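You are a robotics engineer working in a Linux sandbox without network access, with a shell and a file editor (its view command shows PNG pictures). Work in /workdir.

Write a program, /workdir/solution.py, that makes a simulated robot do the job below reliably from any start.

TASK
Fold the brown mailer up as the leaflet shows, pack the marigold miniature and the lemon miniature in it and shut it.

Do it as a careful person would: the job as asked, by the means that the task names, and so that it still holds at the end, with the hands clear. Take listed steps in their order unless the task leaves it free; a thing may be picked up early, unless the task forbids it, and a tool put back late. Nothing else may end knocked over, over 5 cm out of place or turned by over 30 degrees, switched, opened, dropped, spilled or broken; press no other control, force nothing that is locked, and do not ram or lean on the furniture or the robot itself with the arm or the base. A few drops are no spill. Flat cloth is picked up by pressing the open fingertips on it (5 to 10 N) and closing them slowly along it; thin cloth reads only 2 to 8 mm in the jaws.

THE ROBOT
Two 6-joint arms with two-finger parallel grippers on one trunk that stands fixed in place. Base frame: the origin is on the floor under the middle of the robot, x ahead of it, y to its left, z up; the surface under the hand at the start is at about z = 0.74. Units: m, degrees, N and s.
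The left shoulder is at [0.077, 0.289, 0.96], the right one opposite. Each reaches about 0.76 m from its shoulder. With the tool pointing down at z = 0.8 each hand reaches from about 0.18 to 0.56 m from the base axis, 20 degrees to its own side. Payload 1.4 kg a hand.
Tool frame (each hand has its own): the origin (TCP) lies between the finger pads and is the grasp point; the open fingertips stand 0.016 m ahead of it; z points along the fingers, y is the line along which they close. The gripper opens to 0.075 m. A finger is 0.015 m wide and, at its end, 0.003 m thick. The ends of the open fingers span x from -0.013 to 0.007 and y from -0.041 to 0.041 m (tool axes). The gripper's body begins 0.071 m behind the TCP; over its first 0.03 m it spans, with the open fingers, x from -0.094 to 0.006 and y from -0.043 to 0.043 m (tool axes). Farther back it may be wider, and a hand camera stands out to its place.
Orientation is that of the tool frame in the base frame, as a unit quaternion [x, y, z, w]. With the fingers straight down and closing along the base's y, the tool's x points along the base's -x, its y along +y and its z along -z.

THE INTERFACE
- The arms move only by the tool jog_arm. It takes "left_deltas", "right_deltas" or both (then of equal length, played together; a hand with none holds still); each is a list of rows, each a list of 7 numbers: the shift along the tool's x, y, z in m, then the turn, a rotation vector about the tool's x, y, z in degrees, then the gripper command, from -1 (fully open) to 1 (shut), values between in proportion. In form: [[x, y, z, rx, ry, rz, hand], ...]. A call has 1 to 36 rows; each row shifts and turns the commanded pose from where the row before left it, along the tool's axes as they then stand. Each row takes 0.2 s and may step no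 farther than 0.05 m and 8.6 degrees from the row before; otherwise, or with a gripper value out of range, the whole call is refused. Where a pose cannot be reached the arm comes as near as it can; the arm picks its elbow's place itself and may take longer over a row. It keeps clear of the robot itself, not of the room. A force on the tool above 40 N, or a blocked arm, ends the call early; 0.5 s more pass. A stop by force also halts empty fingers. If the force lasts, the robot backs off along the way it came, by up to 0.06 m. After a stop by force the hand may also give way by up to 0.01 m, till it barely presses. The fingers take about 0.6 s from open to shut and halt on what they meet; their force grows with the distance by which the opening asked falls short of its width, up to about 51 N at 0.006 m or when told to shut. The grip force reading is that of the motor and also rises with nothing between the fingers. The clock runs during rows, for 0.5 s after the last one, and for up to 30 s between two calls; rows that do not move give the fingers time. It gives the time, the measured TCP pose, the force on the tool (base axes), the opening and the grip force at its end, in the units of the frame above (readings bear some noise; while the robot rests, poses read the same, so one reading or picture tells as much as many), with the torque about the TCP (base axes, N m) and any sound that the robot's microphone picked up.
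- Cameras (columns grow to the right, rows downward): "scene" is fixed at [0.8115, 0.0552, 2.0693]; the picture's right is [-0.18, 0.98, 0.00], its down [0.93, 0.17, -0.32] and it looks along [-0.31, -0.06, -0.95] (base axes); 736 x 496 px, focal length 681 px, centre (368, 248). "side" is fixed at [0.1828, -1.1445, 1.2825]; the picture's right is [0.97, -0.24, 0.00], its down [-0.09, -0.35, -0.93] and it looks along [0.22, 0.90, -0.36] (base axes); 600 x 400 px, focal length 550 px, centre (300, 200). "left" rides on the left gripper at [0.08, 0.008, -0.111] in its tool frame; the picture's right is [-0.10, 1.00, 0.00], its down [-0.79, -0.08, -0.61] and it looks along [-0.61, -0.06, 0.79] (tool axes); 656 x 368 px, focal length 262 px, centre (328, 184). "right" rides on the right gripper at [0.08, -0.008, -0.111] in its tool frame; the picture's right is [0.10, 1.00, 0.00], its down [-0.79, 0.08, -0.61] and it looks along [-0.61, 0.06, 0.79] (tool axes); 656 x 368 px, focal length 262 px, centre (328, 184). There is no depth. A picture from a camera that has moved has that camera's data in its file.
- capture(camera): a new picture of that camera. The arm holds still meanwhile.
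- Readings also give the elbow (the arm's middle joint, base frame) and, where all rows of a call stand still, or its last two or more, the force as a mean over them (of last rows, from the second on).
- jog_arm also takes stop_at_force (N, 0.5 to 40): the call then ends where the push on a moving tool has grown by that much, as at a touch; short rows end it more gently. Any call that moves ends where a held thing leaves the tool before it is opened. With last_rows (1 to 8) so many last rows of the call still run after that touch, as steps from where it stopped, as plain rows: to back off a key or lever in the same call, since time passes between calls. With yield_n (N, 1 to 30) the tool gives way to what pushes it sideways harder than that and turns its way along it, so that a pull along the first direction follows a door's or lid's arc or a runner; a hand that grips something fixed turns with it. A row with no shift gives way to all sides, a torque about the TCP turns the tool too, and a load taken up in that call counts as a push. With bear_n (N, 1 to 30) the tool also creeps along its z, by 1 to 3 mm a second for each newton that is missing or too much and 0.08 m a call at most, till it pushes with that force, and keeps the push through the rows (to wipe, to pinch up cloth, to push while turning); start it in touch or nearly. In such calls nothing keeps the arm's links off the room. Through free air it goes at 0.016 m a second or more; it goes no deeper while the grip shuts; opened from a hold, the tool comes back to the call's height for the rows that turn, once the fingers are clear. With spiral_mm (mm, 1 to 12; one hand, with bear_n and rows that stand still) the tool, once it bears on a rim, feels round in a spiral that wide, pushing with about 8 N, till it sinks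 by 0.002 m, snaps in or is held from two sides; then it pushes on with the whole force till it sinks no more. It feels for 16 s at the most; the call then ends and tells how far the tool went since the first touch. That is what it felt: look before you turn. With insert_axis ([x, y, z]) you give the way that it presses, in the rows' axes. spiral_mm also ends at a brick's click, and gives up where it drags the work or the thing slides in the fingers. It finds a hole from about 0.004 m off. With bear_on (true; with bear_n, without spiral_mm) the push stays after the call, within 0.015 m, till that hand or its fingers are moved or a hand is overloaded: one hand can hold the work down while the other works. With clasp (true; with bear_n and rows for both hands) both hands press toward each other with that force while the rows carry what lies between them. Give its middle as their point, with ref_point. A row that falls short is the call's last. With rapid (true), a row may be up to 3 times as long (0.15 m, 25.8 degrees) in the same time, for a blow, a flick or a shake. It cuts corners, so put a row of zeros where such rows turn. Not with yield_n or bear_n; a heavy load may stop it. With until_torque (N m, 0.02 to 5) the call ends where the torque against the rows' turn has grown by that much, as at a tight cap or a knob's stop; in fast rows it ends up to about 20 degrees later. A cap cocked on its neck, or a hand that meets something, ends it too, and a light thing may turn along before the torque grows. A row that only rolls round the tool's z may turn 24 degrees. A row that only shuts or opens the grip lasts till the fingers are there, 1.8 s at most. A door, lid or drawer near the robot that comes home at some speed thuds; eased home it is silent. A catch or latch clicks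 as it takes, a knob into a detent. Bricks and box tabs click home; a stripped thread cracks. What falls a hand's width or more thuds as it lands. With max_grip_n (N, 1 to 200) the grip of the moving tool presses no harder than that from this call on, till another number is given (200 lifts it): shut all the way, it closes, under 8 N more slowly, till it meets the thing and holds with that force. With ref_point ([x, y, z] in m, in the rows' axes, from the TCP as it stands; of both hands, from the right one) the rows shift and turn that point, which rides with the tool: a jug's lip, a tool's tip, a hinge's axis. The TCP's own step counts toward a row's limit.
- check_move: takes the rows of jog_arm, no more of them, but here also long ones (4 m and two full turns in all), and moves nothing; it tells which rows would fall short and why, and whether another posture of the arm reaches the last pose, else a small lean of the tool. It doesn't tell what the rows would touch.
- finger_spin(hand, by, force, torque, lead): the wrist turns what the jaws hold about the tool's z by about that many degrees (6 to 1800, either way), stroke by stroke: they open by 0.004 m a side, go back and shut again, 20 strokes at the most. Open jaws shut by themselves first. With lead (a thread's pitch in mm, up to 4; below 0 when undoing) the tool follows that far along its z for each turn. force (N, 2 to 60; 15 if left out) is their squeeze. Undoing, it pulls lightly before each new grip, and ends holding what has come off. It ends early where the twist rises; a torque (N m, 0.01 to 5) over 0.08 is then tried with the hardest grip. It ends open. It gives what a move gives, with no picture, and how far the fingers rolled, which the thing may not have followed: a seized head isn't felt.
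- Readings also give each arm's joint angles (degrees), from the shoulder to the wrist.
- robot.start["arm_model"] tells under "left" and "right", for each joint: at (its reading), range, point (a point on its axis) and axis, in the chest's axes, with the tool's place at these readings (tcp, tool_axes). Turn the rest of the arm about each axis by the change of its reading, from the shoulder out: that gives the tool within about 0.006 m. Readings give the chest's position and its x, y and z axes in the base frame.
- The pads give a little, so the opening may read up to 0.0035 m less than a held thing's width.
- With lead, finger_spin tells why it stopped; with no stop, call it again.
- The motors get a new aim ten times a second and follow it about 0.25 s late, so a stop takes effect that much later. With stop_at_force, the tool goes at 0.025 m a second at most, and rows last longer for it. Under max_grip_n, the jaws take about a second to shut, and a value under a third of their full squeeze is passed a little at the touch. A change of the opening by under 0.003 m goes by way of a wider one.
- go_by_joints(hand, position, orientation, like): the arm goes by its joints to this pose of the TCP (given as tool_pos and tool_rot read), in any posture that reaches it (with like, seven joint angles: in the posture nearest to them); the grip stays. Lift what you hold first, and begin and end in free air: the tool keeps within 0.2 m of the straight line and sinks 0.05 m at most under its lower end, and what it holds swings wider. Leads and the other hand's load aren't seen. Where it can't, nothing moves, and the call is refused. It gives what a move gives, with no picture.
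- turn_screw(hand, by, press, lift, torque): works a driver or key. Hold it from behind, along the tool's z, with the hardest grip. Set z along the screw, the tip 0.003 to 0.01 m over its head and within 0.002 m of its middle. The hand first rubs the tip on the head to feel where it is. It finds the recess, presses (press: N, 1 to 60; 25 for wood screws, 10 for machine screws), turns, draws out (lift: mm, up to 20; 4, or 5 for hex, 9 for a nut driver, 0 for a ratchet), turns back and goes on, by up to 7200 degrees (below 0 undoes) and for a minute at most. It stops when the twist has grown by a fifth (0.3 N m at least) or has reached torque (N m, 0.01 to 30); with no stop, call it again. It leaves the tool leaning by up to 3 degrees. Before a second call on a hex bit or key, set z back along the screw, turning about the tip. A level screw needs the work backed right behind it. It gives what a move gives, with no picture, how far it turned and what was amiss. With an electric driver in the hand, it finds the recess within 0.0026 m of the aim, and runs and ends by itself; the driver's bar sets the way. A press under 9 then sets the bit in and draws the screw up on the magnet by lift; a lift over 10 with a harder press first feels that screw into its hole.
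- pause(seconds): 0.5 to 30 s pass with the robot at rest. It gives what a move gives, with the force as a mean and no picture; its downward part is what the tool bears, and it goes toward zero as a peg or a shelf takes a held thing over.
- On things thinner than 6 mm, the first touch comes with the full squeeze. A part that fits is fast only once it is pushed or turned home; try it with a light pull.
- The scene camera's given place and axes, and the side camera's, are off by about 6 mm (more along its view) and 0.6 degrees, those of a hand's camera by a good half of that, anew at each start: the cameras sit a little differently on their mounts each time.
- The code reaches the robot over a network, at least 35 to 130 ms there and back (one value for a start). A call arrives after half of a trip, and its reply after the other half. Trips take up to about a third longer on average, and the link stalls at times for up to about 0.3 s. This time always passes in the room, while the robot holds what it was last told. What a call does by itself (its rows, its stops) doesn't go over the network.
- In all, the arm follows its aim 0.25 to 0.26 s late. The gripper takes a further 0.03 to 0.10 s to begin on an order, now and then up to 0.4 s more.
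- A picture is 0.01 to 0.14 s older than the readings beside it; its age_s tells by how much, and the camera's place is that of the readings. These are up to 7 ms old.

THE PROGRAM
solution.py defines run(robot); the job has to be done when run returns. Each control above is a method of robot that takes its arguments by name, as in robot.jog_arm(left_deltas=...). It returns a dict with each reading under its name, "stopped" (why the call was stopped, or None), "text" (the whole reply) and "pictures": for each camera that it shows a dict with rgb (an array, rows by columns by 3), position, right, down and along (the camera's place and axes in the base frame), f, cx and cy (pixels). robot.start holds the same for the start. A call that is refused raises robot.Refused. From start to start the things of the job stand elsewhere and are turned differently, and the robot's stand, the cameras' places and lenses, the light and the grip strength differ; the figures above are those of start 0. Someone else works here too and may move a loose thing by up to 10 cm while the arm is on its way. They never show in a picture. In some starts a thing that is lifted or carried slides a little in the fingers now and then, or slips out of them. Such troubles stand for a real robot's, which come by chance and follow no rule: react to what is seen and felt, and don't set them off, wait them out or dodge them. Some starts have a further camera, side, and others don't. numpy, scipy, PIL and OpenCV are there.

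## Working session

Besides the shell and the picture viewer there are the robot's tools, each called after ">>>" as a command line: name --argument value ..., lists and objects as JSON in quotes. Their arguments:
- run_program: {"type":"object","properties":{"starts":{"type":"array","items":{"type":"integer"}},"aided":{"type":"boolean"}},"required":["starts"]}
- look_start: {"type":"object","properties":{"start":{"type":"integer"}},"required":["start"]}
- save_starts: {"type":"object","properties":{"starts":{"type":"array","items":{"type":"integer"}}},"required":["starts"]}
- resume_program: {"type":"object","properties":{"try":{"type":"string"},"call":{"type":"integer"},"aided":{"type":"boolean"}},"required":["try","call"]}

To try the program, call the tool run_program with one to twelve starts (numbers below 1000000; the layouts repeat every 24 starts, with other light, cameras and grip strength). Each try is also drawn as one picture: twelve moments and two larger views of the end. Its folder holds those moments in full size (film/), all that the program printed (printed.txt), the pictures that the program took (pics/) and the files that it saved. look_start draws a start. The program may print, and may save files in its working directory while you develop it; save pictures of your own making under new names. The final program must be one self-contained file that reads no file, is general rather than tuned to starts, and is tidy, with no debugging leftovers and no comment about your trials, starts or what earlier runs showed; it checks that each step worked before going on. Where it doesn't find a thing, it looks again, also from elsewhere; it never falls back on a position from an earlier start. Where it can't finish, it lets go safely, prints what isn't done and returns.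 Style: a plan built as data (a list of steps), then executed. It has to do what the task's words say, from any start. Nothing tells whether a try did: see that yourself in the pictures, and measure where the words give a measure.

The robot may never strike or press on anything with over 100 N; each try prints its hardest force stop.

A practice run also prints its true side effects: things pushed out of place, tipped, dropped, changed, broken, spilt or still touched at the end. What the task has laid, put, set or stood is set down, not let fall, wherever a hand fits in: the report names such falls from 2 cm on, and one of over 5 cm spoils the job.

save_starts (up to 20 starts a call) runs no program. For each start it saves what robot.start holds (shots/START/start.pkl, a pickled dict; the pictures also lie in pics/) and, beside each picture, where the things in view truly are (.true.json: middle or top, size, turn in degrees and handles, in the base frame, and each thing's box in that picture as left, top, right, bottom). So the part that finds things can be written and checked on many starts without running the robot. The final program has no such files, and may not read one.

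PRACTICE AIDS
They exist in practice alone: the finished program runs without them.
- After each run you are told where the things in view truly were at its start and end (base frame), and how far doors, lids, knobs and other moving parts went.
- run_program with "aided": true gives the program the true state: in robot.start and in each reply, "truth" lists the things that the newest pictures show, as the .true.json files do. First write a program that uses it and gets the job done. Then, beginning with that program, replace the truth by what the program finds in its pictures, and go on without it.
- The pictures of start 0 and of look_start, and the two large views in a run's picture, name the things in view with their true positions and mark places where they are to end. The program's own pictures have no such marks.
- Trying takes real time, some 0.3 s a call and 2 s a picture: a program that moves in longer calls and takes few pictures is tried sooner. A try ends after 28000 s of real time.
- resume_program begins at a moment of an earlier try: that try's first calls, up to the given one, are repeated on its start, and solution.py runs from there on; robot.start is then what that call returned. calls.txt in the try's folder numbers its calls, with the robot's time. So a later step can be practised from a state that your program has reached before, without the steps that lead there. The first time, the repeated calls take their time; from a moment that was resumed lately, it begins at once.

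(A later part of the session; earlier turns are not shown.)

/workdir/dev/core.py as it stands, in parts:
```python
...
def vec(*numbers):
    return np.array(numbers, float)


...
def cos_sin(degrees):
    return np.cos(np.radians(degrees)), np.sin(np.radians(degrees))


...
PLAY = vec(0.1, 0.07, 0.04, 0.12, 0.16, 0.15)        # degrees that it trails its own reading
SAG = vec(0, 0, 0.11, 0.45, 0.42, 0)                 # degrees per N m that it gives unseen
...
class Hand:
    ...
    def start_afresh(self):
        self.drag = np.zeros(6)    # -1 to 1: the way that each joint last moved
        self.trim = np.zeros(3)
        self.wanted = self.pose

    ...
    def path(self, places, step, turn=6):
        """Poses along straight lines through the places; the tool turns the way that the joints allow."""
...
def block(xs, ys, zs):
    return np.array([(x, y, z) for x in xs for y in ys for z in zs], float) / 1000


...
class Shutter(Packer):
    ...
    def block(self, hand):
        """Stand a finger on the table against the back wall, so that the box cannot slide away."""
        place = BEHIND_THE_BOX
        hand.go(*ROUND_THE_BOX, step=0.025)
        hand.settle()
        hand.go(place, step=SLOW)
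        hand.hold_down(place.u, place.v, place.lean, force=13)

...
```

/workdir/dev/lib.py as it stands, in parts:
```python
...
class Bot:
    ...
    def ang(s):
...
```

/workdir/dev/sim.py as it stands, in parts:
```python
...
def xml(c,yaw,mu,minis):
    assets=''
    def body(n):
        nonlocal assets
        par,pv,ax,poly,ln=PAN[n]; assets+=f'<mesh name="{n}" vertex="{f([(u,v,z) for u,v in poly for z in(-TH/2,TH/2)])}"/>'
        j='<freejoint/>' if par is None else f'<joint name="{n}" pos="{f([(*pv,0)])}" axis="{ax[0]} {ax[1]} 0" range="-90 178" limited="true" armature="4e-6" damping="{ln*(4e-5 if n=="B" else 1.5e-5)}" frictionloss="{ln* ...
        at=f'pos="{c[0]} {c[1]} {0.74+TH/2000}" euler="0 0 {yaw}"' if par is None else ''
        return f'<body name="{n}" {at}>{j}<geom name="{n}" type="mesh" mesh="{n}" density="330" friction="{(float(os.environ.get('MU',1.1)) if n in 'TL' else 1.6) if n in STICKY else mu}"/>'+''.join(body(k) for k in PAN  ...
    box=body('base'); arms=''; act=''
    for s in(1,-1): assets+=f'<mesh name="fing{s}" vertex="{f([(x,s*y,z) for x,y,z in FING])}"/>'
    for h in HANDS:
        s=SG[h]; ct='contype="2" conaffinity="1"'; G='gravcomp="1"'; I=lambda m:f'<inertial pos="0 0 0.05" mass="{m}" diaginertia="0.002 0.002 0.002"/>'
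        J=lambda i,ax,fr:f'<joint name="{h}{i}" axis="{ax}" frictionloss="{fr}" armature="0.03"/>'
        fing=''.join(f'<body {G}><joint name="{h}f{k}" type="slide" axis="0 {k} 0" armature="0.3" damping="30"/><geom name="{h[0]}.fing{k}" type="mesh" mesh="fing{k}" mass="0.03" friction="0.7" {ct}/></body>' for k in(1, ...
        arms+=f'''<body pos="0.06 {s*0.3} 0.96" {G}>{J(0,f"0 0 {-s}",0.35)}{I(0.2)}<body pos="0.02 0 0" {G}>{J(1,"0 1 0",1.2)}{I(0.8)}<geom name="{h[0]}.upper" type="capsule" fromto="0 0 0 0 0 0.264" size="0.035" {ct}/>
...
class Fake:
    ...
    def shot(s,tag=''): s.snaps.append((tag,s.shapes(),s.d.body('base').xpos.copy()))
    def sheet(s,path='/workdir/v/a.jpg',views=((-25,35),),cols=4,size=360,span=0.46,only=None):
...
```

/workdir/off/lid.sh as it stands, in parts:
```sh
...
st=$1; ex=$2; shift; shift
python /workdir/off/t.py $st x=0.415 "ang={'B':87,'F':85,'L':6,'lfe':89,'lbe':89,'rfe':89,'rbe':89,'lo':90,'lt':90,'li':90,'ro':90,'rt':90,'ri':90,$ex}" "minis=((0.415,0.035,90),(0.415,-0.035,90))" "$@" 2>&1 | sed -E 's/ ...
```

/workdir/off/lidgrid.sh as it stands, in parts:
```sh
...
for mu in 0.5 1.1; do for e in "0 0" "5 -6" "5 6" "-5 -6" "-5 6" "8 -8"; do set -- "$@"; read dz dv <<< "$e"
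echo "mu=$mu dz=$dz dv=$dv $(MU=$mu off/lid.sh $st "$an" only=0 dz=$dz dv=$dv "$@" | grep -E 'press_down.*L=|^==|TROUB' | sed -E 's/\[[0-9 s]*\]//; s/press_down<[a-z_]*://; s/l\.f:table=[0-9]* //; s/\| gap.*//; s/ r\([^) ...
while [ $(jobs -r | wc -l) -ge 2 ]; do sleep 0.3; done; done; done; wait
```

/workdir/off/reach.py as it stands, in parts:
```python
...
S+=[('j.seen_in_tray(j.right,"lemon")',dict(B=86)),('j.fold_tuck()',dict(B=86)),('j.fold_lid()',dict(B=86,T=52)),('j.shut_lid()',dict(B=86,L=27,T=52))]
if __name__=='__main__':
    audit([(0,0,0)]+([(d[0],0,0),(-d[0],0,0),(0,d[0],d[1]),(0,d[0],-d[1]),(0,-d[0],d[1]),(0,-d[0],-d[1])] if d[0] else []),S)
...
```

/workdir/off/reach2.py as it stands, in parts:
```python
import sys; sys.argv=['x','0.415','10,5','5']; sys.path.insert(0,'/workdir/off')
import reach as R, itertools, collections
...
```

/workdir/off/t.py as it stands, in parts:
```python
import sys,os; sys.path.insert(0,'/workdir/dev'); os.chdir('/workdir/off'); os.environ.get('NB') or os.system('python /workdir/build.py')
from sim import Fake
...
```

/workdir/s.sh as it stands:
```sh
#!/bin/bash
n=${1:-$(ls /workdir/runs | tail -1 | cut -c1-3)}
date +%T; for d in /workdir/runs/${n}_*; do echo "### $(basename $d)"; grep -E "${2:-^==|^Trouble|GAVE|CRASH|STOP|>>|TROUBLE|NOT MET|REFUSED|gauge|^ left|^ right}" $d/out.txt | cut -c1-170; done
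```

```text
truly, at the end (base frame, m): brown mailer middle [0.392, -0.009, 0.741], turned -85.0 degrees; brown mailer right wall top middle [0.4, -0.097, 0.795], turned to 87.8 degrees (shut 90.0, open 0.0); brown mailer left wall top middle [0.385, 0.08, 0.795], turned to 86.5 degrees (shut 90.0, open 0.0); brown mailer right front ear middle [0.367, -0.1, 0.768], turned to 89.4 degrees (shut 90.0, open 0.0); brown mailer right outer wall middle [0.4, -0.1, 0.768], turned to 89.4 degrees (shut 90.0, open 0.0); brown mailer left front ear middle [0.353, 0.077, 0.768], turned to 89.4 degrees (shut 90.0, open 0.0); brown mailer right inner wall middle [0.399, -0.094, 0.769], turned to 91.4 degrees (shut 90.0, open 0.0); brown mailer left outer wall middle [0.385, 0.082, 0.768], turned to 89.5 degrees (shut 90.0, open 0.0); brown mailer right lid wing middle [0.405, -0.091, 0.773], turned to 88.9 degrees (shut 90.0, open 0.0); brown mailer left inner wall middle [0.385, 0.077, 0.769], turned to 93.5 degrees (shut 90.0, open 0.0); brown mailer left lid wing middle [0.392, 0.074, 0.773], turned to 88.8 degrees (shut 90.0, open 0.0); brown mailer front wall middle [0.337, -0.013, 0.768], turned to 85.5 degrees (shut 90.0, open 0.0); brown mailer tuck flap middle [0.344, -0.013, 0.767], turned to 80.4 degrees (shut 90.0, open 0.0); brown mailer lid middle [0.399, -0.008, 0.793], turned to 98.3 degrees (shut 90.0, open 0.0)
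truly, parts that move: brown mailer right front ear turns from 90 (shut) to 0 (open) degrees: -0 at the start, -19.6 to 145 on the way, 89.4 at the end; brown mailer right wall top turns from 90 (shut) to 0 (open) degrees: 0 at the start, -0.2 to 101 on the way, 87.8 at the end; brown mailer right inner wall turns from 90 (shut) to 0 (open) degrees: 0 at the start, -0.1 to 98.6 on the way, 91.4 at the end; brown mailer right outer wall turns from 90 (shut) to 0 (open) degrees: -0 at the start, -1.3 to 90.4 on the way, 89.4 at the end; brown mailer front wall turns from 90 (shut) to 0 (open) degrees: 0 at the start, -1.1 to 149.6 on the way, 85.5 at the end; brown mailer right back ear turns from 90 (shut) to 0 (open) degrees: 0 at the start, -3.1 to 147.6 on the way, 89.4 at the end; brown mailer back wall turns from 90 (shut) to 0 (open) degrees: -0 at the start, -0.1 to 143.5 on the way, 84 at the end; brown mailer left front ear turns from 90 (shut) to 0 (open) degrees: -0 at the start, -19.6 to 147.5 on the way, 89.4 at the end

start 62: the program ran to its end; ended at 962 s after 597 calls; force stops 0; side effects: none; picture: runs/076_start62/film.png
truly, at the start (base frame, m): brown mailer middle [0.453, 0.104, 0.741], turned -116.0 degrees; marigold miniature middle [0.501, 0.44, 0.748], turned 69.0 degrees; brown mailer inside top [0.457, 0.102, 0.742], turned -116.0 degrees; lemon miniature middle [0.416, -0.217, 0.748], turned 54.0 degrees; brown mailer right front ear middle [0.333, 0.038, 0.741], turned to -0.0 degrees (shut 90.0, open 0.0); brown mailer right inner wall middle [0.376, -0.054, 0.741], turned to 0.0 degrees (shut 90.0, open 0.0); brown mailer right wall top middle [0.388, -0.028, 0.741], turned to 0.0 degrees (shut 90.0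, open 0.0); brown mailer right outer wall middle [0.401, -0.002, 0.741], turned to -0.0 degrees (shut 90.0, open 0.0); brown mailer right back ear middle [0.475, -0.031, 0.741], turned to 0.0 degrees (shut 90.0, open 0.0); brown mailer front wall middle [0.381, 0.139, 0.741], turned to 0.0 degrees (shut 90.0, open 0.0); brown mailer back wall middle [0.526, 0.068, 0.741], turned to -0.0 degrees (shut 90.0, open 0.0); brown mailer right lid wing middle [0.553, -0.059, 0.741], turned to 0.0 degrees (shut 90.0, open 0.0); brown mailer left front ear middle [0.431, 0.239, 0.741], turned to -0.0 degrees (shut 90.0, open 0.0); brown mailer lid middle [0.597, 0.034, 0.741], turned to -0.0 degrees (shut 90.0, open 0.0); brown mailer left outer wall middle [0.505, 0.21, 0.741], turned to -0.0 degrees (shut 90.0, open 0.0); brown mailer left back ear middle [0.573, 0.17, 0.741], turned to 0.0 degrees (shut 90.0, open 0.0)
truly, at the end (base frame, m): brown mailer left wall top middle [0.416, 0.103, 0.795], turned to 86.9 degrees (shut 90.0, open 0.0); brown mailer right wall top middle [0.404, -0.074, 0.795], turned to 88.2 degrees (shut 90.0, open 0.0); brown mailer left outer wall middle [0.416, 0.105, 0.768], turned to 89.5 degrees (shut 90.0, open 0.0); brown mailer left inner wall middle [0.416, 0.101, 0.769], turned to 93.1 degrees (shut 90.0, open 0.0); brown mailer left lid wing middle [0.422, 0.097, 0.773], turned to 88.1 degrees (shut 90.0, open 0.0); brown mailer right outer wall middle [0.404, -0.076, 0.768], turned to 89.5 degrees (shut 90.0, open 0.0); brown mailer right inner wall middle [0.404, -0.071, 0.769], turned to 91.0 degrees (shut 90.0, open 0.0); brown mailer right lid wing middle [0.41, -0.068, 0.773], turned to 89.3 degrees (shut 90.0, open 0.0);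 brown mailer front wall middle [0.357, 0.018, 0.768], turned to 91.4 degrees (shut 90.0, open 0.0); brown mailer tuck flap middle [0.362, 0.018, 0.767], turned to 80.6 degrees (shut 90.0, open 0.0)
truly, parts that move: brown mailer right front ear turns from 90 (shut) to 0 (open) degrees: -0 at the start, -17.7 to 146.3 on the way, 89.5 at the end; brown mailer right inner wall turns from 90 (shut) to 0 (open) degrees: 0 at the start, 0 to 106.7 on the way, 91 at the end; brown mailer right wall top turns from 90 (shut) to 0 (open) degrees: 0 at the start, 0 to 101.1 on the way, 88.2 at the end; brown mailer right outer wall turns from 90 (shut) to 0 (open) degrees: -0 at the start, -0.3 to 90.5 on the way, 89.5 at the end; brown mailer right back ear turns from 90 (shut) to 0 (open) degrees: 0 at the start, -6.8 to 150.6 on the way, 89.4 at the end; brown mailer front wall turns from 90 (shut) to 0 (open) degrees: 0 at the start, -0.7 to 148.9 on the way, 91.4 at the end; brown mailer back wall turns from 90 (shut) to 0 (open) degrees: -0 at the start, -0.1 to 143.4 on the way, 84 at the end; brown mailer right lid wing turns from 90 (shut) to 0 (open) degrees: 0 at the start, -0.1 to 172 on the way, 89.3 at the end

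start 63: the program ran to its end; ended at 990 s after 626 calls; force stops 0; side effects: none; picture: runs/076_start63/film.png
truly, at the start (base frame, m): brown mailer middle [0.448, 0.161, 0.741], turned -147.0 degrees; marigold miniature middle [0.417, 0.376, 0.748], turned -105.0 degrees; brown mailer inside top [0.45, 0.157, 0.742], turned -147.0 degrees; lemon miniature middle [0.537, -0.193, 0.748], turned -67.0 degrees; brown mailer front wall middle [0.405, 0.228, 0.741], turned to 0.0 degrees (shut 90.0, open 0.0); brown mailer right front ear middle [0.312, 0.167, 0.741], turned to -0.0 degrees (shut 90.0, open 0.0); brown mailer left front ear middle [0.5, 0.287, 0.741], turned to -0.0 degrees (shut 90.0, open 0.0); brown mailer right outer wall middle [0.349, 0.097, 0.741], turned to -0.0 degrees (shut 90.0, open 0.0); brown mailer left outer wall middle [0.548, 0.224, 0.741], turned to -0.0 degrees (shut 90.0, open 0.0); brown mailer right wall top middle [0.324, 0.081, 0.741], turned to 0.0 degrees (shut 90.0, open 0.0); brown mailer left wall top middle [0.572, 0.24, 0.741], turned to 0.0 degrees (shut 90.0, open 0.0); brown mailer right inner wall middle [0.3, 0.066, 0.741], turned to 0.0 degrees (shut 90.0, open 0.0); brown mailer back wall middle [0.492, 0.093, 0.741], turned to -0.0 degrees (shut 90.0, open 0.0); brown mailer left inner wall middle [0.597, 0.255, 0.741], turned to 0.0 degrees (shut 90.0, open 0.0); brown mailer right back ear middle [0.396, 0.034, 0.741], turned to 0.0 degrees (shut 90.0, open 0.0); brown mailer left back ear middle [0.585, 0.154, 0.741], turned to 0.0 degrees (shut 90.0, open 0.0)
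truly, at the end (base frame, m): brown mailer middle [0.404, -0.005, 0.741], turned -91.0 degrees; brown mailer right wall top middle [0.402, -0.093, 0.795], turned to 87.5 degrees (shut 90.0, open 0.0); brown mailer left wall top middle [0.405, 0.084, 0.795], turned to 87.8 degrees (shut 90.0, open 0.0); brown mailer right front ear middle [0.37, -0.093, 0.768], turned to 89.4 degrees (shut 90.0, open 0.0); brown mailer left front ear middle [0.373, 0.085, 0.768], turned to 89.4 degrees (shut 90.0, open 0.0); brown mailer right outer wall middle [0.402, -0.096, 0.768], turned to 89.5 degrees (shut 90.0, open 0.0); brown mailer left outer wall middle [0.406, 0.086, 0.768], turned to 89.5 degrees (shut 90.0, open 0.0); brown mailer right inner wall middle [0.402, -0.091, 0.769], turned to 91.7 degrees (shut 90.0, open 0.0); brown mailer right lid wing middle [0.407, -0.088, 0.773], turned to 88.9 degrees (shut 90.0, open 0.0); brown mailer left inner wall middle [0.405, 0.082, 0.769], turned to 92.3 degrees (shut 90.0, open 0.0); brown mailer left lid wing middle [0.41, 0.078, 0.773], turned to 88.0 degrees (shut 90.0, open 0.0)
truly, parts that move: brown mailer front wall turns from 90 (shut) to 0 (open) degrees: 0 at the start, -0.8 to 150.8 on the way, 85.9 at the end; brown mailer right front ear turns from 90 (shut) to 0 (open) degrees: -0 at the start, -22.9 to 146.5 on the way, 89.4 at the end; brown mailer left front ear turns from 90 (shut) to 0 (open) degrees: -0 at the start, -22.9 to 148 on the way, 89.4 at the end; brown mailer right outer wall turns from 90 (shut) to 0 (open) degrees: -0 at the start, -0.5 to 90.6 on the way, 89.5 at the end; brown mailer left outer wall turns from 90 (shut) to 0 (open) degrees: -0 at the start, -0.7 to 90.5 on the way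, 89.5 at the end; brown mailer right wall top turns from 90 (shut) to 0 (open) degrees: 0 at the start, 0 to 102 on the way, 87.5 at the end; brown mailer left wall top turns from 90 (shut) to 0 (open) degrees: 0 at the start, -0.5 to 101.9 on the way, 87.8 at the end; brown mailer right inner wall turns from 90 (shut) to 0 (open) degrees: 0 at the start, 0 to 108.1 on the way, 91.7 at the end

start 68: the program ran to its end; ended at 1130 s after 703 calls; force stops 0; side effects: none; picture: runs/076_start68/film.png
truly, at the start (base frame, m): brown mailer middle [0.452, -0.129, 0.741], turned -117.0 degrees; marigold miniature middle [0.409, 0.238, 0.748], turned 137.0 degrees; brown mailer inside top [0.455, -0.13, 0.742], turned -117.0 degrees; lemon miniature middle [0.486, -0.418, 0.748], turned -75.0 degrees; brown mailer right inner wall middle [0.371, -0.285, 0.741], turned to 0.0 degrees (shut 90.0, open 0.0); brown mailer right wall top middle [0.384, -0.26, 0.741], turned to 0.0 degrees (shut 90.0, open 0.0); brown mailer right outer wall middle [0.398, -0.234, 0.741], turned to -0.0 degrees (shut 90.0, open 0.0); brown mailer right back ear middle [0.471, -0.264, 0.741], turned to 0.0 degrees (shut 90.0, open 0.0)
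truly, at the end (base frame, m): brown mailer middle [0.38, -0.002, 0.741], turned -77.0 degrees; marigold miniature middle [0.37, 0.034, 0.75], turned 105.0 degrees; brown mailer inside top [0.384, -0.001, 0.742], turned -77.0 degrees; lemon miniature middle [0.391, -0.031, 0.75], turned -77.0 degrees; brown mailer right lid wing middle [0.4, -0.083, 0.811], turned to 87.8 degrees (shut 90.0, open 0.0); brown mailer left lid wing middle [0.363, 0.08, 0.811], turned to 87.7 degrees (shut 90.0, open 0.0); brown mailer right wall top middle [0.4, -0.088, 0.795], turned to 87.9 degrees (shut 90.0, open 0.0); brown mailer left wall top middle [0.36, 0.085, 0.795], turned to 87.4 degrees (shut 90.0, open 0.0); brown mailer right front ear middle [0.371, -0.095, 0.766], turned to 89.5 degrees (shut 90.0, open 0.0); brown mailer right outer wall middle [0.4, -0.091, 0.768], turned to 89.5 degrees (shut 90.0, open 0.0); brown mailer left outer wall middle [0.36, 0.087, 0.768], turned to 89.5 degrees (shut 90.0, open 0.0); brown mailer right inner wall middle [0.399, -0.086, 0.769], turned to 91.3 degrees (shut 90.0, open 0.0); brown mailer left inner wall middle [0.361, 0.082, 0.769], turned to 92.3 degrees (shut 90.0, open 0.0); brown mailer tuck flap middle [0.332, -0.013, 0.849], turned to 57.3 degrees (shut 90.0, open 0.0); brown mailer front wall middle [0.328, -0.014, 0.768], turned to 91.4 degrees (shut 90.0, open 0.0); brown mailer lid middle [0.394, 0.001, 0.826], turned to 56.6 degrees (shut 90.0, open 0.0)
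truly, parts that move: brown mailer right inner wall turns from 90 (shut) to 0 (open) degrees: 0 at the start, 0 to 96.4 on the way, 91.3 at the end; brown mailer right wall top turns from 90 (shut) to 0 (open) degrees: 0 at the start, 0 to 102.1 on the way, 87.9 at the end; brown mailer right outer wall turns from 90 (shut) to 0 (open) degrees: -0 at the start, -0.5 to 90.5 on the way, 89.5 at the end; brown mailer right back ear turns from 90 (shut) to 0 (open) degrees: 0 at the start, -12.1 to 151.6 on the way, 89.4 at the end; brown mailer right front ear turns from 90 (shut) to 0 (open) degrees: -0 at the start, -14.4 to 147.3 on the way, 89.5 at the end; brown mailer right lid wing turns from 90 (shut) to 0 (open) degrees: 0 at the start, 0 to 166.5 on the way, 87.8 at the end; brown mailer front wall turns from 90 (shut) to 0 (open) degrees: 0 at the start, -1.7 to 147.9 on the way, 91.4 at the end; brown mailer back wall turns from 90 (shut) to 0 (open) degrees: -0 at the start, -0.1 to 143.7 on the way, 86.7 at the end
```

```bash
cd /workdir; ./s.sh 076 '^== .*(fold_lid|shut_lid|let_go)|^Trouble|GAVE|CRASH|STOP|REFUSED' | sed -E 's/(lfe|lbe|rfe|rbe|lo|lt|li|ro|rt|ri)=[0-9]+ //g' | cut -c1-170
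```

```text
22:06:37
### 076_start49
   STOP: stopped in row 3 (right hand): the held thing left the tool; the commanded pose is now the measured one
== [555] 15 fold_lid  (0.418 0.011 -92) F=85 B=86 L=34 T=56 lw=88 rw=87 m(-36 6 10 y-180 t0) l(36 5 10 y0 
Trouble in trying to shut the lid: the lid crease stands at 52 degrees
Trouble in trying to shut the lid: the lid crease stands at 54 degrees
Trouble in trying to shut the lid: the lid crease stands at 56 degrees
Trouble in trying to shut the lid: the lid crease stands at 60 degrees
== [699] 16 shut_lid  (0.395 -0.004 -61) F=91 B=83 L=60 T=10 lw=88 rw=88 m(-39 9 10 y177 t0) l(35 8 10 y-1
GAVE UP
== [706] let_go (0.395 -0.004 -61) F=91 B=83 L=60 T=10 lw=88 rw=88 m(-39 9 10 y177 t0) l(35 8 10 y-1 t0) r
### 076_start50
   STOP: stopped in row 3 (left hand): the held thing left the tool; the commanded pose is now the measured one
   STOP: stopped in row 3 (right hand): the held thing left the tool; the commanded pose is now the measured one
== [561] 15 fold_lid  (0.418 0.007 -91) F=84 B=86 L=34 T=58 lw=88 rw=89 m(-36 0 10 y-180 t0) l(35 -2 10 y-
== [601] 16 shut_lid  (0.402 0.003 -96) F=85 B=84 L=98 T=80 lw=88 rw=89 m(-36 1 10 y-179 t0) l(36 -1 10 y-
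== [608] let_go (0.402 0.003 -96) F=85 B=85 L=95 T=80 lw=88 rw=89 m(-36 1 10 y-179 t0) l(36 -1 10 y-1 t0) 
### 076_start52
   STOP: stopped in row 3 (left hand): the held thing left the tool; the commanded pose is now the measured one
   STOP: stopped in row 3 (right hand): the held thing left the tool; the commanded pose is now the measured one
== [565] 15 fold_lid  (0.419 0.003 -90) F=85 B=86 L=30 T=58 lw=87 rw=87 m(-35 9 10 y-180 t0) l(31 3 10 y-2
== [607] 16 shut_lid  (0.403 0.002 -86) F=86 B=84 L=98 T=80 lw=88 rw=89 m(-35 10 10 y-180 t0) l(31 5 10 y-
== [614] let_go (0.403 0.002 -86) F=85 B=83 L=98 T=80 lw=88 rw=89 m(-35 10 10 y-180 t0) l(31 5 10 y-2 t0) 
### 076_start54
Trouble in trying to fold the back wall: the finger did not meet the flap's edge
   STOP: stopped in row 3 (left hand): the held thing left the tool; the commanded pose is now the measured one
== [561] 15 fold_lid  (0.417 0.013 -91) F=88 B=87 L=29 T=56 lw=88 rw=88 m(-38 2 10 y-180 t0) l(32 -1 10 y-
== [603] 16 shut_lid  (0.403 0.010 -92) F=88 B=85 L=97 T=82 lw=88 rw=89 m(-38 4 10 y-180 t0) l(33 1 10 y-2
== [610] let_go (0.403 0.010 -92) F=88 B=85 L=97 T=82 lw=88 rw=89 m(-38 4 10 y-180 t0) l(33 1 10 y-2 t0) r
### 076_start55
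Trouble in trying to fold the back wall: the blank does not slide into place
   STOP: stopped in row 3 (left hand): the held thing left the tool; the commanded pose is now the measured one
   STOP: stopped in row 3 (right hand): the held thing left the tool; the commanded pose is now the measured one
== [604] 15 fold_lid  (0.417 0.012 -91) F=85 B=85 L=33 T=58 lw=85 rw=86 m(-37 0 10 y-2 t0) l(34 -2 10 y179
== [646] 16 shut_lid  (0.393 0.004 -95) F=85 B=84 L=98 T=80 lw=88 rw=89 m(-38 0 10 y-2 t0) l(34 -2 10 y-18
== [653] let_go (0.393 0.004 -95) F=85 B=83 L=98 T=80 lw=88 rw=89 m(-38 0 10 y-2 t0) l(34 -2 10 y-180 t0) 
### 076_start56
   STOP: stopped in row 3 (right hand): the held thing left the tool; the commanded pose is now the measured one
Trouble in trying to fold the left wing: the left wing crease stands at 71 degrees
== [642] 15 fold_lid  (0.422 0.008 -90) F=84 B=85 L=31 T=57 lw=87 rw=87 m(-39 2 10 y178 t0) l(32 -5 10 y0 
Trouble in trying to shut the lid: the lid crease stands at 72 degrees
== [719] 16 shut_lid  (0.381 -0.005 -84) F=84 B=84 L=98 T=80 lw=89 rw=89 m(-39 2 10 y178 t0) l(33 -5 10 y1
== [726] let_go (0.381 -0.005 -84) F=84 B=83 L=98 T=80 lw=89 rw=89 m(-39 2 10 y178 t0) l(33 -5 10 y1 t0) r
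### 076_start59
Trouble in trying to move the marigold miniature out of the way: the jaws do not hold the miniature
   STOP: stopped in row 3 (left hand): the held thing left the tool; the commanded pose is now the measured one
   STOP: stopped in row 3 (right hand): the held thing left the tool; the commanded pose is now the measured one
== [598] 15 fold_lid  (0.413 -0.000 -91) F=86 B=85 L=34 T=57 lw=89 rw=89 m(-38 -3 10 y0 t0) l(38 2 10 y179
== [638] 16 shut_lid  (0.392 -0.004 -86) F=86 B=84 L=98 T=80 lw=89 rw=89 m(-38 -1 10 y-1 t0) l(37 3 10 y17
== [645] let_go (0.392 -0.004 -86) F=86 B=83 L=98 T=80 lw=89 rw=89 m(-38 -1 10 y-1 t0) l(37 3 10 y179 t0) 
### 076_start62
   STOP: stopped in row 3 (left hand): the held thing left the tool; the commanded pose is now the measured one
   STOP: stopped in row 3 (right hand): the held thing left the tool; the commanded pose is now the measured one
== [550] 15 fold_lid  (0.419 0.007 -92) F=86 B=87 L=32 T=57 lw=88 rw=89 m(-35 1 10 y179 t0) l(35 4 10 y-17
== [590] 16 shut_lid  (0.412 0.006 -94) F=91 B=84 L=98 T=81 lw=88 rw=89 m(-36 -6 10 y-180 t0) l(35 -2 10 y
== [597] let_go (0.412 0.006 -94) F=91 B=93 L=88 T=81 lw=88 rw=89 m(-36 -6 10 y-180 t0) l(35 -2 10 y-179 t
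### 076_start63
Trouble in trying to fold the back wall: the finger did not meet the flap's edge
   STOP: stopped in row 3 (left hand): the held thing left the tool; the commanded pose is now the measured one
== [579] 15 fold_lid  (0.420 -0.003 -90) F=86 B=87 L=33 T=56 lw=88 rw=88 m(-35 -1 10 y2 t0) l(32 2 10 y-1 
== [619] 16 shut_lid  (0.406 -0.006 -91) F=86 B=86 L=97 T=82 lw=88 rw=89 m(-36 0 10 y2 t0) l(31 2 10 y-1 t
== [626] let_go (0.406 -0.006 -91) F=85 B=87 L=91 T=82 lw=88 rw=89 m(-36 0 10 y2 t0) l(31 2 10 y-1 t0) rea
### 076_start68
   STOP: stopped in row 3 (left hand): the held thing left the tool; the commanded pose is now the measured one
   STOP: stopped in row 3 (right hand): the held thing left the tool; the commanded pose is now the measured one
== [551] 15 fold_lid  (0.427 0.003 -91) F=86 B=86 L=32 T=58 lw=86 rw=87 m(-35 -4 10 y-176 t0) l(31 2 10 y0
Trouble in trying to shut the lid: the lid crease stands at 50 degrees
Trouble in trying to shut the lid: the lid crease stands at 55 degrees
Trouble in trying to shut the lid: the lid crease stands at 56 degrees
Trouble in trying to shut the lid: the lid crease stands at 58 degrees
== [696] 16 shut_lid  (0.388 -0.006 -78) F=91 B=86 L=57 T=57 lw=88 rw=88 m(-37 -2 10 y-178 t0) l(31 4 10 y
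GAVE UP
== [703] let_go (0.388 -0.006 -78) F=91 B=86 L=57 T=57 lw=88 rw=88 m(-37 -2 10 y-178 t0) l(31 4 10 y0 t0) 
### 076_start69
   STOP: stopped in row 3 (left hand): the held thing left the tool; the commanded pose is now the measured one
   STOP: stopped in row 3 (right hand): the held thing left the tool; the commanded pose is now the measured one
== [562] 15 fold_lid  (0.416 0.008 -90) F=86 B=85 L=36 T=57 lw=89 rw=88 m(-36 3 10 y178 t0) l(34 1 10 y179
== [604] 16 shut_lid  (0.394 0.007 -84) F=86 B=84 L=98 T=80 lw=89 rw=89 m(-38 5 10 y177 t0) l(32 2 10 y179
== [611] let_go (0.394 0.007 -84) F=86 B=83 L=98 T=80 lw=89 rw=89 m(-38 5 10 y177 t0) l(32 2 10 y179 t0) r
### 076_start71
   STOP: stopped in row 3 (left hand): the held thing left the tool; the commanded pose is now the measured one
   STOP: stopped in row 3 (right hand): the held thing left the tool; the commanded pose is now the measured one
== [577] 15 fold_lid  (0.417 -0.006 -90) F=86 B=85 L=34 T=57 lw=88 rw=87 m(-32 0 10 y2 t0) l(36 1 10 y-180
== [618] 16 shut_lid  (0.408 -0.007 -88) F=86 B=84 L=98 T=81 lw=88 rw=89 m(-32 -5 10 y1 t0) l(37 -4 10 y17
== [625] let_go (0.408 -0.007 -88) F=86 B=86 L=98 T=81 lw=88 rw=89 m(-32 -5 10 y1 t0) l(37 -4 10 y179 t0) 
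```

```bash
cd /workdir; for s in 49 68 56 69 71 62 63; do echo "#### $s"; awk '/^== .*fold_lid/{f=1} f' runs/076_start$s/out.txt | grep -E 'press_down<tuck|tuck_in<|look|hold_down<block|Trouble|press_lid' | sed -E 's/ (lfe|lbe|rfe|rbe|lo|lt|li|ro|rt|ri)=[-+0-9]+//g; s/<[a-z_]*:/:/' | head -n $([ $s -lt 69 -a $s != 62 -a $s != 63 ] && echo 26 || echo 11) | cut -c1-130; done
```

```text
#### 49
[564 907s] hold_down:  box(-1 -3 2 t0) l(21 63 -1.4) F(2 -8 14)
   look 0.92 err -1.7 0.6 0.2
[568 912s] press_down: box(-2 1 0 t0) r(-14 2 183.8) F(4 -7 -2) o63.8
[569 914s] press_down:  box(-2 1 -1 t0) r(-14 -0 144.8) F(1 -1 3) o63.8
[570 916s] press_down: L=53 T=71 box(-1 6 1 t0) r(-12 -4 115.3) F(1 -0 3) o63.8
[571 918s] tuck_in: L=67 T=74 box(-1 6 0 t0) r(-14 -9 97.8) F(-4 7 1) o54.2
[572 919s] tuck_in: L=76 T=80 box(-1 7 1 t2) r(-13 -16 88.5) F(-4 4 2) o42.7
[573 922s] tuck_in: F=92 L=85 T=72 box(-1 7 1 t0) r(-12 -31 62.5) F(2 -4 9) o42.6
[574 924s] tuck_in: T=56 box(1 -0 3 t0) r(-14 -35 66.4) F(4 -4 2) o67.6
[575 926s] tuck_in: L=59 box(1 -3 4 t0) r(-14 -38 105.8) F(-1 0 -4) o67.5
[576 929s] tuck_in: L=51 box(1 -3 4 t0) r(170 -11 199.8) F(-1 2 -1) o63.6
   look 0.74 err -2.2 0.8 -0.6 F=91-6 T=56+34
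Trouble in trying to shut the lid: the lid crease stands at 52 degrees
   look 0.88 err -1.9 0.6 -0.6 T=56+34
[603 964s] hold_down:  box(-1 -2 0 t0) l(24 65 -1.4) F(-2 -5 10)
   look 0.94 err -1.8 0.5 -0.3
[607 970s] press_down:  box(-2 1 -0 t0) r(-17 -14 164.5) F(3 -7 -3) o63.8
[608 972s] press_down:  box(-2 1 -0 t0) r(-13 -16 124.4) F(-1 -1 3) o63.8
[609 973s] press_down: L=59 T=68 box(-1 6 -0 t0) r(-11 -13 106.7) F(0 1 3) o63.8
[610 975s] tuck_in: L=71 T=61 box(-1 7 -0 t1) r(-11 -9 96.7) F(-4 7 1) o54.0
[611 976s] tuck_in: L=83 T=56 box(-0 6 1 t3) r(-14 -11 89.9) F(-4 5 -1) o42.6
[612 979s] tuck_in: L=90 box(-4 12 3 t0) r(-12 -24 67.1) F(3 -5 12) o42.4
[613 981s] tuck_in:  box(-3 5 5 t0) r(-12 -34 66.2) F(3 -4 3) o68.5
[614 983s] tuck_in: L=59 box(-3 -0 7 t0) r(-13 -39 105.7) F(-1 2 -4) o68.5
[615 986s] tuck_in: L=54 box(-3 -0 7 t0) r(171 -10 200.6) F(0 -7 -3) o64.5
   look 0.78 err -1.8 -0.2 0.2 T=56+34
#### 68
[560 912s] hold_down:  box(-1 -7 3 t0) l(21 64 -0.8) F(1 -3 10)
   look 0.90 err -2.6 0.6 -0.4
[564 917s] press_down: box(-3 1 -0 t0) r(-16 3 187.0) F(4 -7 -3) o64.4
[565 919s] press_down:  box(-3 1 -0 t0) r(-13 3 148.2) F(0 -1 3) o64.4
[566 921s] press_down: L=52 T=70 box(-4 9 2 t0) r(-14 -5 114.3) F(4 -7 1) o64.4
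[567 923s] tuck_in: L=61 T=77 box(-4 11 1 t0) r(-14 -9 97.7) F(-3 6 -1) o54.6
[568 925s] tuck_in: L=67 T=94 box(-4 11 1 t1) r(-14 -10 90.6) F(3 -3 -2) o42.8
[569 928s] tuck_in: F=90 L=85 T=71 box(-5 11 1 t0) r(-10 -28 62.7) F(-0 0 4) o42.8
[570 930s] tuck_in: T=58 box(-3 3 1 t0) r(-14 -35 66.5) F(3 -5 2) o68.0
[571 932s] tuck_in: L=57 box(-3 -3 1 t0) r(-15 -38 106.9) F(-1 1 -3) o68.0
[572 935s] tuck_in: L=50 box(-3 -3 1 t0) r(170 -12 200.5) F(1 -7 -2) o64.0
   look 0.79 err -2.0 -0.3 -0.0 F=91-4 T=57+33
Trouble in trying to shut the lid: the lid crease stands at 50 degrees
   look 0.93 err -1.6 1.0 0.0 T=57+33
[600 972s] hold_down:  l(22 63 -0.4) F(-2 2 8)
   look 0.82 err -3.1 4.6 -0.5 L=50-4 T=57+30
[604 977s] press_down:  box(-3 5 -1 t0) r(-16 -4 153.5) F(3 -7 -2) o63.6
[605 979s] press_down: L=54 T=63 box(-4 6 -1 t0) r(-14 -9 114.5) F(-0 1 3) o63.6
[606 980s] press_down:  box(-3 7 -1 t0) r(-14 -9 112.3) F(-4 7 1) o63.6
[607 981s] tuck_in: L=69 T=69 box(-3 7 -1 t0) r(-13 -8 97.5) F(-3 7 -1) o54.0
[608 983s] tuck_in: L=81 T=60 box(-3 7 0 t2) r(-12 -14 88.5) F(-2 3 -1) o42.2
[609 986s] tuck_in: L=88 T=64 box(-3 8 0 t0) r(-10 -30 63.1) F(2 -3 9) o42.0
[610 988s] tuck_in: T=58 box(-4 -0 2 t0) r(-13 -36 65.5) F(2 -5 1) o67.6
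[611 990s] tuck_in: L=57 box(-2 -5 1 t0) r(-14 -41 105.2) F(-2 2 -4) o67.6
[612 994s] tuck_in:  box(-2 -5 1 t0) r(171 -11 199.9) F(-1 -7 -2) o63.6
   look 0.76 err -1.5 -0.2 0.0 T=57+33
#### 56
[648 1017s] hold_down:  box(0 -2 1 t0) l(27 61 -2.8) F(-1 2 6)
   look 0.89 err -0.3 0.9 0.2
[652 1023s] press_down: r(-15 3 190.9) F(5 -7 -2) o64.4
[653 1024s] press_down:  r(-15 9 151.4) F(-1 -0 2) o64.4
[654 1026s] press_down: L=50 T=77 box(-0 2 0 t0) r(-13 -3 116.0) F(0 -1 4) o64.4
[655 1028s] tuck_in: L=60 T=92 box(-0 2 0 t0) r(-12 -10 96.2) F(-3 5 1) o54.7
[656 1030s] tuck_in: T=117 box(-1 2 -1 t0) r(-14 -8 89.8) F(2 -2 -3) o42.7
[657 1033s] tuck_in: L=78 T=110 box(-0 2 -1 t0) r(-13 -21 65.2) F(-2 1 2) o42.7
[658 1035s] tuck_in: T=90 box(2 -3 1 t0) r(-15 -28 68.7) F(4 -6 3) o67.9
[659 1037s] tuck_in: L=72 box(4 -10 3 t0) r(-15 -34 106.2) F(-0 0 -3) o67.7
[660 1040s] tuck_in: box(4 -10 3 t0) r(171 -9 201.4) F(0 -2 -3) o63.7
   look 0.93 err -0.3 1.0 0.5
Trouble in trying to shut the lid: the lid crease stands at 72 degrees
   look 0.92 err -0.3 0.9 0.6 L=69+3
[688 1076s] hold_down:  l(23 63 -3.2) F(-1 -0 10)
   look 0.90 err -0.7 1.1 0.3
[692 1081s] press_down:  r(-15 -20 112.2) F(5 -6 -0) o63.5
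[693 1083s] press_down:  r(-15 -16 74.6) F(-0 -1 3) o63.5
[694 1084s] press_down: L=75 box(-1 2 0 t0) r(-15 -16 71.4) F(-4 6 0) o63.5
[695 1087s] tuck_in: L=58 T=93 box(-2 3 0 t0) r(-14 -7 99.8) F(-3 5 0) o53.8
[696 1088s] tuck_in: L=64 T=117 box(-2 3 0 t1) r(-13 -8 89.6) F(-3 5 1) o42.5
[697 1091s] tuck_in: L=83 T=98 box(-1 3 0 t0) r(-12 -25 61.7) F(-2 1 0) o42.3
[698 1093s] tuck_in: T=89 box(-1 -1 2 t0) r(-16 -28 67.9) F(3 -4 2) o67.7
[699 1095s] tuck_in:  box(1 -5 3 t0) r(-16 -35 107.1) F(-0 -0 -3) o67.7
[700 1098s] tuck_in:  box(1 -5 3 t0) r(170 -6 202.5) F(-0 -5 -2) o63.5
   look 0.90 err -0.0 1.4 0.6
#### 69
[573 925s] hold_down:  box(-0 -6 2 t0) l(21 64 -1.5) F(1 7 9)
   look 0.83 err -1.6 -0.4 -0.6
[577 931s] press_down:  box(-2 -0 -1 t0) r(-13 -0 179.2) F(4 -8 -4) o64.5
[578 932s] press_down:  box(-2 -0 -1 t0) r(-13 -1 143.1) F(-0 -0 3) o64.5
[579 934s] press_down: L=52 T=71 box(-3 8 2 t0) r(-12 -5 115.7) F(0 0 2) o64.5
[580 936s] tuck_in: L=61 T=85 box(-4 7 1 t0) r(-14 -8 97.6) F(-4 6 -0) o54.6
[581 938s] tuck_in: L=69 T=99 box(-5 7 0 t3) r(-15 -10 90.9) F(-4 4 -0) o42.2
[582 941s] tuck_in: L=83 T=90 box(-5 7 0 t0) r(-13 -25 64.6) F(-2 2 0) o42.0
[583 943s] tuck_in: L=86 box(-4 -1 -1 t0) r(-15 -35 67.3) F(3 -5 -0) o68.3
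[584 945s] tuck_in:  box(-3 -3 -1 t0) r(-16 -39 106.6) F(-1 1 -3) o68.3
[585 948s] tuck_in:  box(-3 -3 -1 t0) r(169 -11 200.9) F(1 -7 -2) o64.3
#### 71
[587 945s] hold_down:  box(1 -3 2 t0) l(21 63 -1.8) F(-0 2 9)
   look 0.91 err 0.7 0.7 0.3
[591 950s] press_down:  r(-16 2 187.8) F(4 -6 -2) o63.9
[592 952s] press_down:  r(-14 3 146.1) F(-0 -0 3) o64.2
[593 954s] press_down: L=54 T=72 box(1 6 1 t0) r(-11 -5 114.2) F(0 -0 4) o64.2
[594 956s] tuck_in: L=62 T=84 box(-0 6 1 t0) r(-11 -12 96.9) F(-2 5 1) o54.3
[595 958s] tuck_in: L=69 T=104 box(-1 5 0 t2) r(-12 -12 88.6) F(-1 2 1) o42.6
[596 961s] tuck_in: L=86 T=91 box(-1 5 0 t0) r(-11 -27 61.0) F(1 -0 4) o42.3
[597 963s] tuck_in:  r(-14 -33 65.9) F(2 -4 2) o68.3
[598 965s] tuck_in: T=87 box(1 -4 0 t0) r(-14 -39 105.1) F(-1 2 -2) o68.3
[599 968s] tuck_in:  box(1 -4 0 t0) r(171 -11 199.5) F(1 -6 -3) o64.2
#### 62
[559 889s] hold_down:  box(-0 -3 1 t0) l(21 63 -0.7) F(2 -4 11)
   look 0.89 err -0.6 0.3 -0.1
[563 894s] press_down: r(-11 1 186.5) F(5 -6 -2) o63.9
[564 896s] press_down:  r(-15 0 146.7) F(0 0 3) o63.9
[565 898s] press_down: L=51 T=71 box(-2 7 1 t0) r(-15 -7 114.5) F(1 -1 4) o63.9
[566 900s] tuck_in: L=62 T=77 box(-2 7 1 t0) r(-15 -13 96.3) F(-4 6 0) o54.1
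[567 902s] tuck_in: L=67 T=93 box(-3 9 -0 t0) r(-16 -13 89.2) F(-3 5 0) o42.5
[568 905s] tuck_in: F=91 L=79 T=95 box(-3 9 -0 t0) r(-17 -20 69.2) F(0 -0 4) o41.8
[569 907s] tuck_in: L=88 T=90 box(-1 0 -2 t0) r(-17 -36 66.2) F(4 -5 2) o67.7
[570 909s] tuck_in:  box(0 -4 -3 t0) r(-17 -41 105.3) F(1 1 -4) o67.7
[571 912s] tuck_in:  box(0 -4 -3 t0) r(169 -11 199.4) F(-2 5 1) o63.9
#### 63
[588 916s] hold_down:  box(-0 -5 -1 t0) l(20 63 -1.4) F(-0 6 9)
   look 0.89 err -1.0 -0.9 -0.8
[592 922s] press_down:  r(-15 1 182.0) F(4 -7 -3) o63.4
[593 924s] press_down: T=60 r(-12 -3 143.7) F(-1 -1 2) o63.6
[594 925s] press_down: L=50 T=73 box(-1 4 2 t0) r(-10 -9 114.6) F(1 -3 3) o63.6
[595 927s] tuck_in: L=61 T=80 box(-1 4 1 t0) r(-12 -13 97.1) F(-4 6 0) o53.8
[596 929s] tuck_in: L=66 T=96 box(-3 4 0 t2) r(-14 -13 91.4) F(-4 3 -0) o42.9
[597 932s] tuck_in: L=80 T=92 box(-2 4 0 t0) r(-10 -27 67.0) F(-1 2 1) o42.4
[598 934s] tuck_in: L=86 box(-0 -4 -2 t0) r(-12 -38 67.4) F(3 -4 3) o67.6
[599 936s] tuck_in: T=90 box(1 -8 -2 t0) r(-13 -42 107.5) F(-1 1 -3) o67.6
[600 940s] tuck_in:  box(1 -8 -2 t0) r(170 -10 201.9) F(1 -3 -3) o63.6
```

```bash
cd /workdir; sed -i 's/mass="0.03" friction="0.7" {ct}/mass="0.03" friction="{os.environ.get("FMU",0.7)}" {ct}/' dev/sim.py; cat > off/tuck.py <<'E'
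"offline trials of the lid steps under varied friction, set and errors"
import sys,os; sys.path.insert(0,'/workdir/dev'); os.chdir('/workdir/off')
import sim,core,numpy as np
from sim import Fake
from core import *
from multiprocessing import Pool
core.SAG[:]=0; core.PLAY[:]=0
Fake.hands_gap=lambda s:(99,'')
BOX={'B':86,'F':85,'lfe':89,'lbe':89,'rfe':89,'rbe':89,'lo':90,'lt':90,'li':90,'ro':90,'rt':90,'ri':90,'lw':89,'rw':89}
def trial(a):
    a={**dict(mu=0.7,L=33,T=57,dv=0,dz=0,lv=0,job=Job,steps=('tuck_in',),eT=0,eL=0,shots=0),**a}
    os.environ['MU']=os.environ['FMU']=str(a['mu'])
    r=Fake(c=(0.415,0),ang={**BOX,'L':a['L'],'T':a['T']},minis=((0.415,0.035,90),(0.415,-0.035,90)))
    j=a['job'](r); ang=lambda k:float(np.degrees(r.d.qpos[r.qa[r.K.index(k)]])); out=[]
    def look(*c):
        b=r.d.body('base'); R=b.xmat.reshape(3,3)
        j.mailer.update(x=b.xpos[0],y=b.xpos[1],yaw=np.degrees(np.arctan2(R[1,0],R[0,0])),back=ang('B'),lid=ang('L')+a['eL'],tuck=ang('T')+a['eT'],front=ang('F'))
    j.look=look; look(); j.right.shift=-vec(a['dv'],0,a['dz'])/1000; j.left.shift=-vec(a['lv'],0,0)/1000
    for h in j.hands: h.gap=0; h.start_afresh()
    j.block(j.left); real=j.link.call
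    def call(c,**k):
        x=real(c,**k); s='%3.0f/%3.0f%+3.0f'%(ang('B')+ang('L'),ang('T'),1000*(r.d.body('base').xpos[0]-j.mailer['x']))
        if not out or out[-1]!=s: out.append(s)
        if a['shots']: r.shot(s)
        return x
    j.link.call=call
    for st in a['steps']:
        look(); out.append('|')
        try: getattr(j,st)(j.right)
        except Trouble as t: out.append(str(t))
    c,s=cos_sin(ang('B')); th=ang('B')+ang('L'); e=vec(53.5+54.1*c,54.1*s)+104.5*vec(*cos_sin(th))+49*vec(*cos_sin(th+ang('T')))
    ok=e[0]>-60 and e[1]<52
    if a['shots']: r.sheet(views=((-90,3),),cols=5,size=280,span=0.3)
    return ok,out
def grid(cases,show=1,**common):
    with Pool(2) as p: R=p.map(trial,[{**common,**c} for c in cases],1)
    for c,(ok,o) in zip(cases,R):
        if show>1 or show and (len(cases)<13 or not ok): print('ok  ' if ok else 'FAIL',' '.join(f'{k}={v}' for k,v in c.items()).ljust(38),' '.join(o[2:]))
    print(sum(r[0] for r in R),'of',len(R),flush=True)
if __name__=='__main__':
    grid([dict(mu=mu,lv=lv,L=L) for mu in (0.2,0.4,0.7) for lv in (0,6) for L in (34,22)])
E
time python off/tuck.py
```

```text
FAIL mu=0.2 lv=0 L=34                       116/ 57 +0 144/ 57 +0 157/ 57 +1 156/ 57 +1 176/ 48 +1 170/ 45 +1 147/ 46 +1 136/ 46 +1
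FAIL mu=0.2 lv=0 L=22                       104/ 57 +0 143/ 57 +0 156/ 57 +1 156/ 56 +1 176/ 48 +1 170/ 46 +1 147/ 46 +1 135/ 46 +1
FAIL mu=0.2 lv=6 L=34                       116/ 57 +0 144/ 57 +0 157/ 57 +8 158/ 57 +8 176/ 47 +8 170/ 46 +7 146/ 46 +8 136/ 46 +7
FAIL mu=0.2 lv=6 L=22                       143/ 57 +0 156/ 57 +8 157/ 57 +8 176/ 47 +8 170/ 46 +8 146/ 46 +8 135/ 46 +8
FAIL mu=0.4 lv=0 L=34                       116/ 57 +0 143/ 57 +1 156/ 57 +1 157/ 56 +1 177/ 39 +1 170/ 43 +1 147/ 44 +1 136/ 44 +1
FAIL mu=0.4 lv=0 L=22                       104/ 57 +0 143/ 57 +0 156/ 57 +1 157/ 56 +1 177/ 39 +1 170/ 43 +1 147/ 45 +1 136/ 45 +1
FAIL mu=0.4 lv=6 L=34                       116/ 57 +0 143/ 57 +1 156/ 57 +7 158/ 57 +7 177/ 37 +7 170/ 44 +7 147/ 44 +7 136/ 45 +7
FAIL mu=0.4 lv=6 L=22                       143/ 57 +0 156/ 57 +7 158/ 57 +7 177/ 38 +7 170/ 44 +7 147/ 45 +7 136/ 45 +7
FAIL mu=0.7 lv=0 L=34                       116/ 57 +0 141/ 58 +1 152/ 62 +1 162/ 73 +1 170/ 53 +1 170/ 48 +1 146/ 48 +1 138/ 48 +1
FAIL mu=0.7 lv=0 L=22                       104/ 57 +0 140/ 61 +1 150/ 69 +1 159/ 80 +1 169/ 60 +1 169/ 55 +1 143/ 55 +1 136/ 55 +1
FAIL mu=0.7 lv=6 L=34                       116/ 57 +0 141/ 59 +2 152/ 61 +7 159/ 73 +7 169/ 58 +7 170/ 54 +7 141/ 54 +7 136/ 54 +7
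FAIL mu=0.7 lv=6 L=22                       104/ 57 +0 140/ 61 +2 151/ 65 +7 158/ 74 +7 169/ 58 +7 170/ 55 +7 141/ 55 +7 135/ 55 +7
0 of 12
real	0m44.412s
user	1m27.150s
sys	0m0.073s
```

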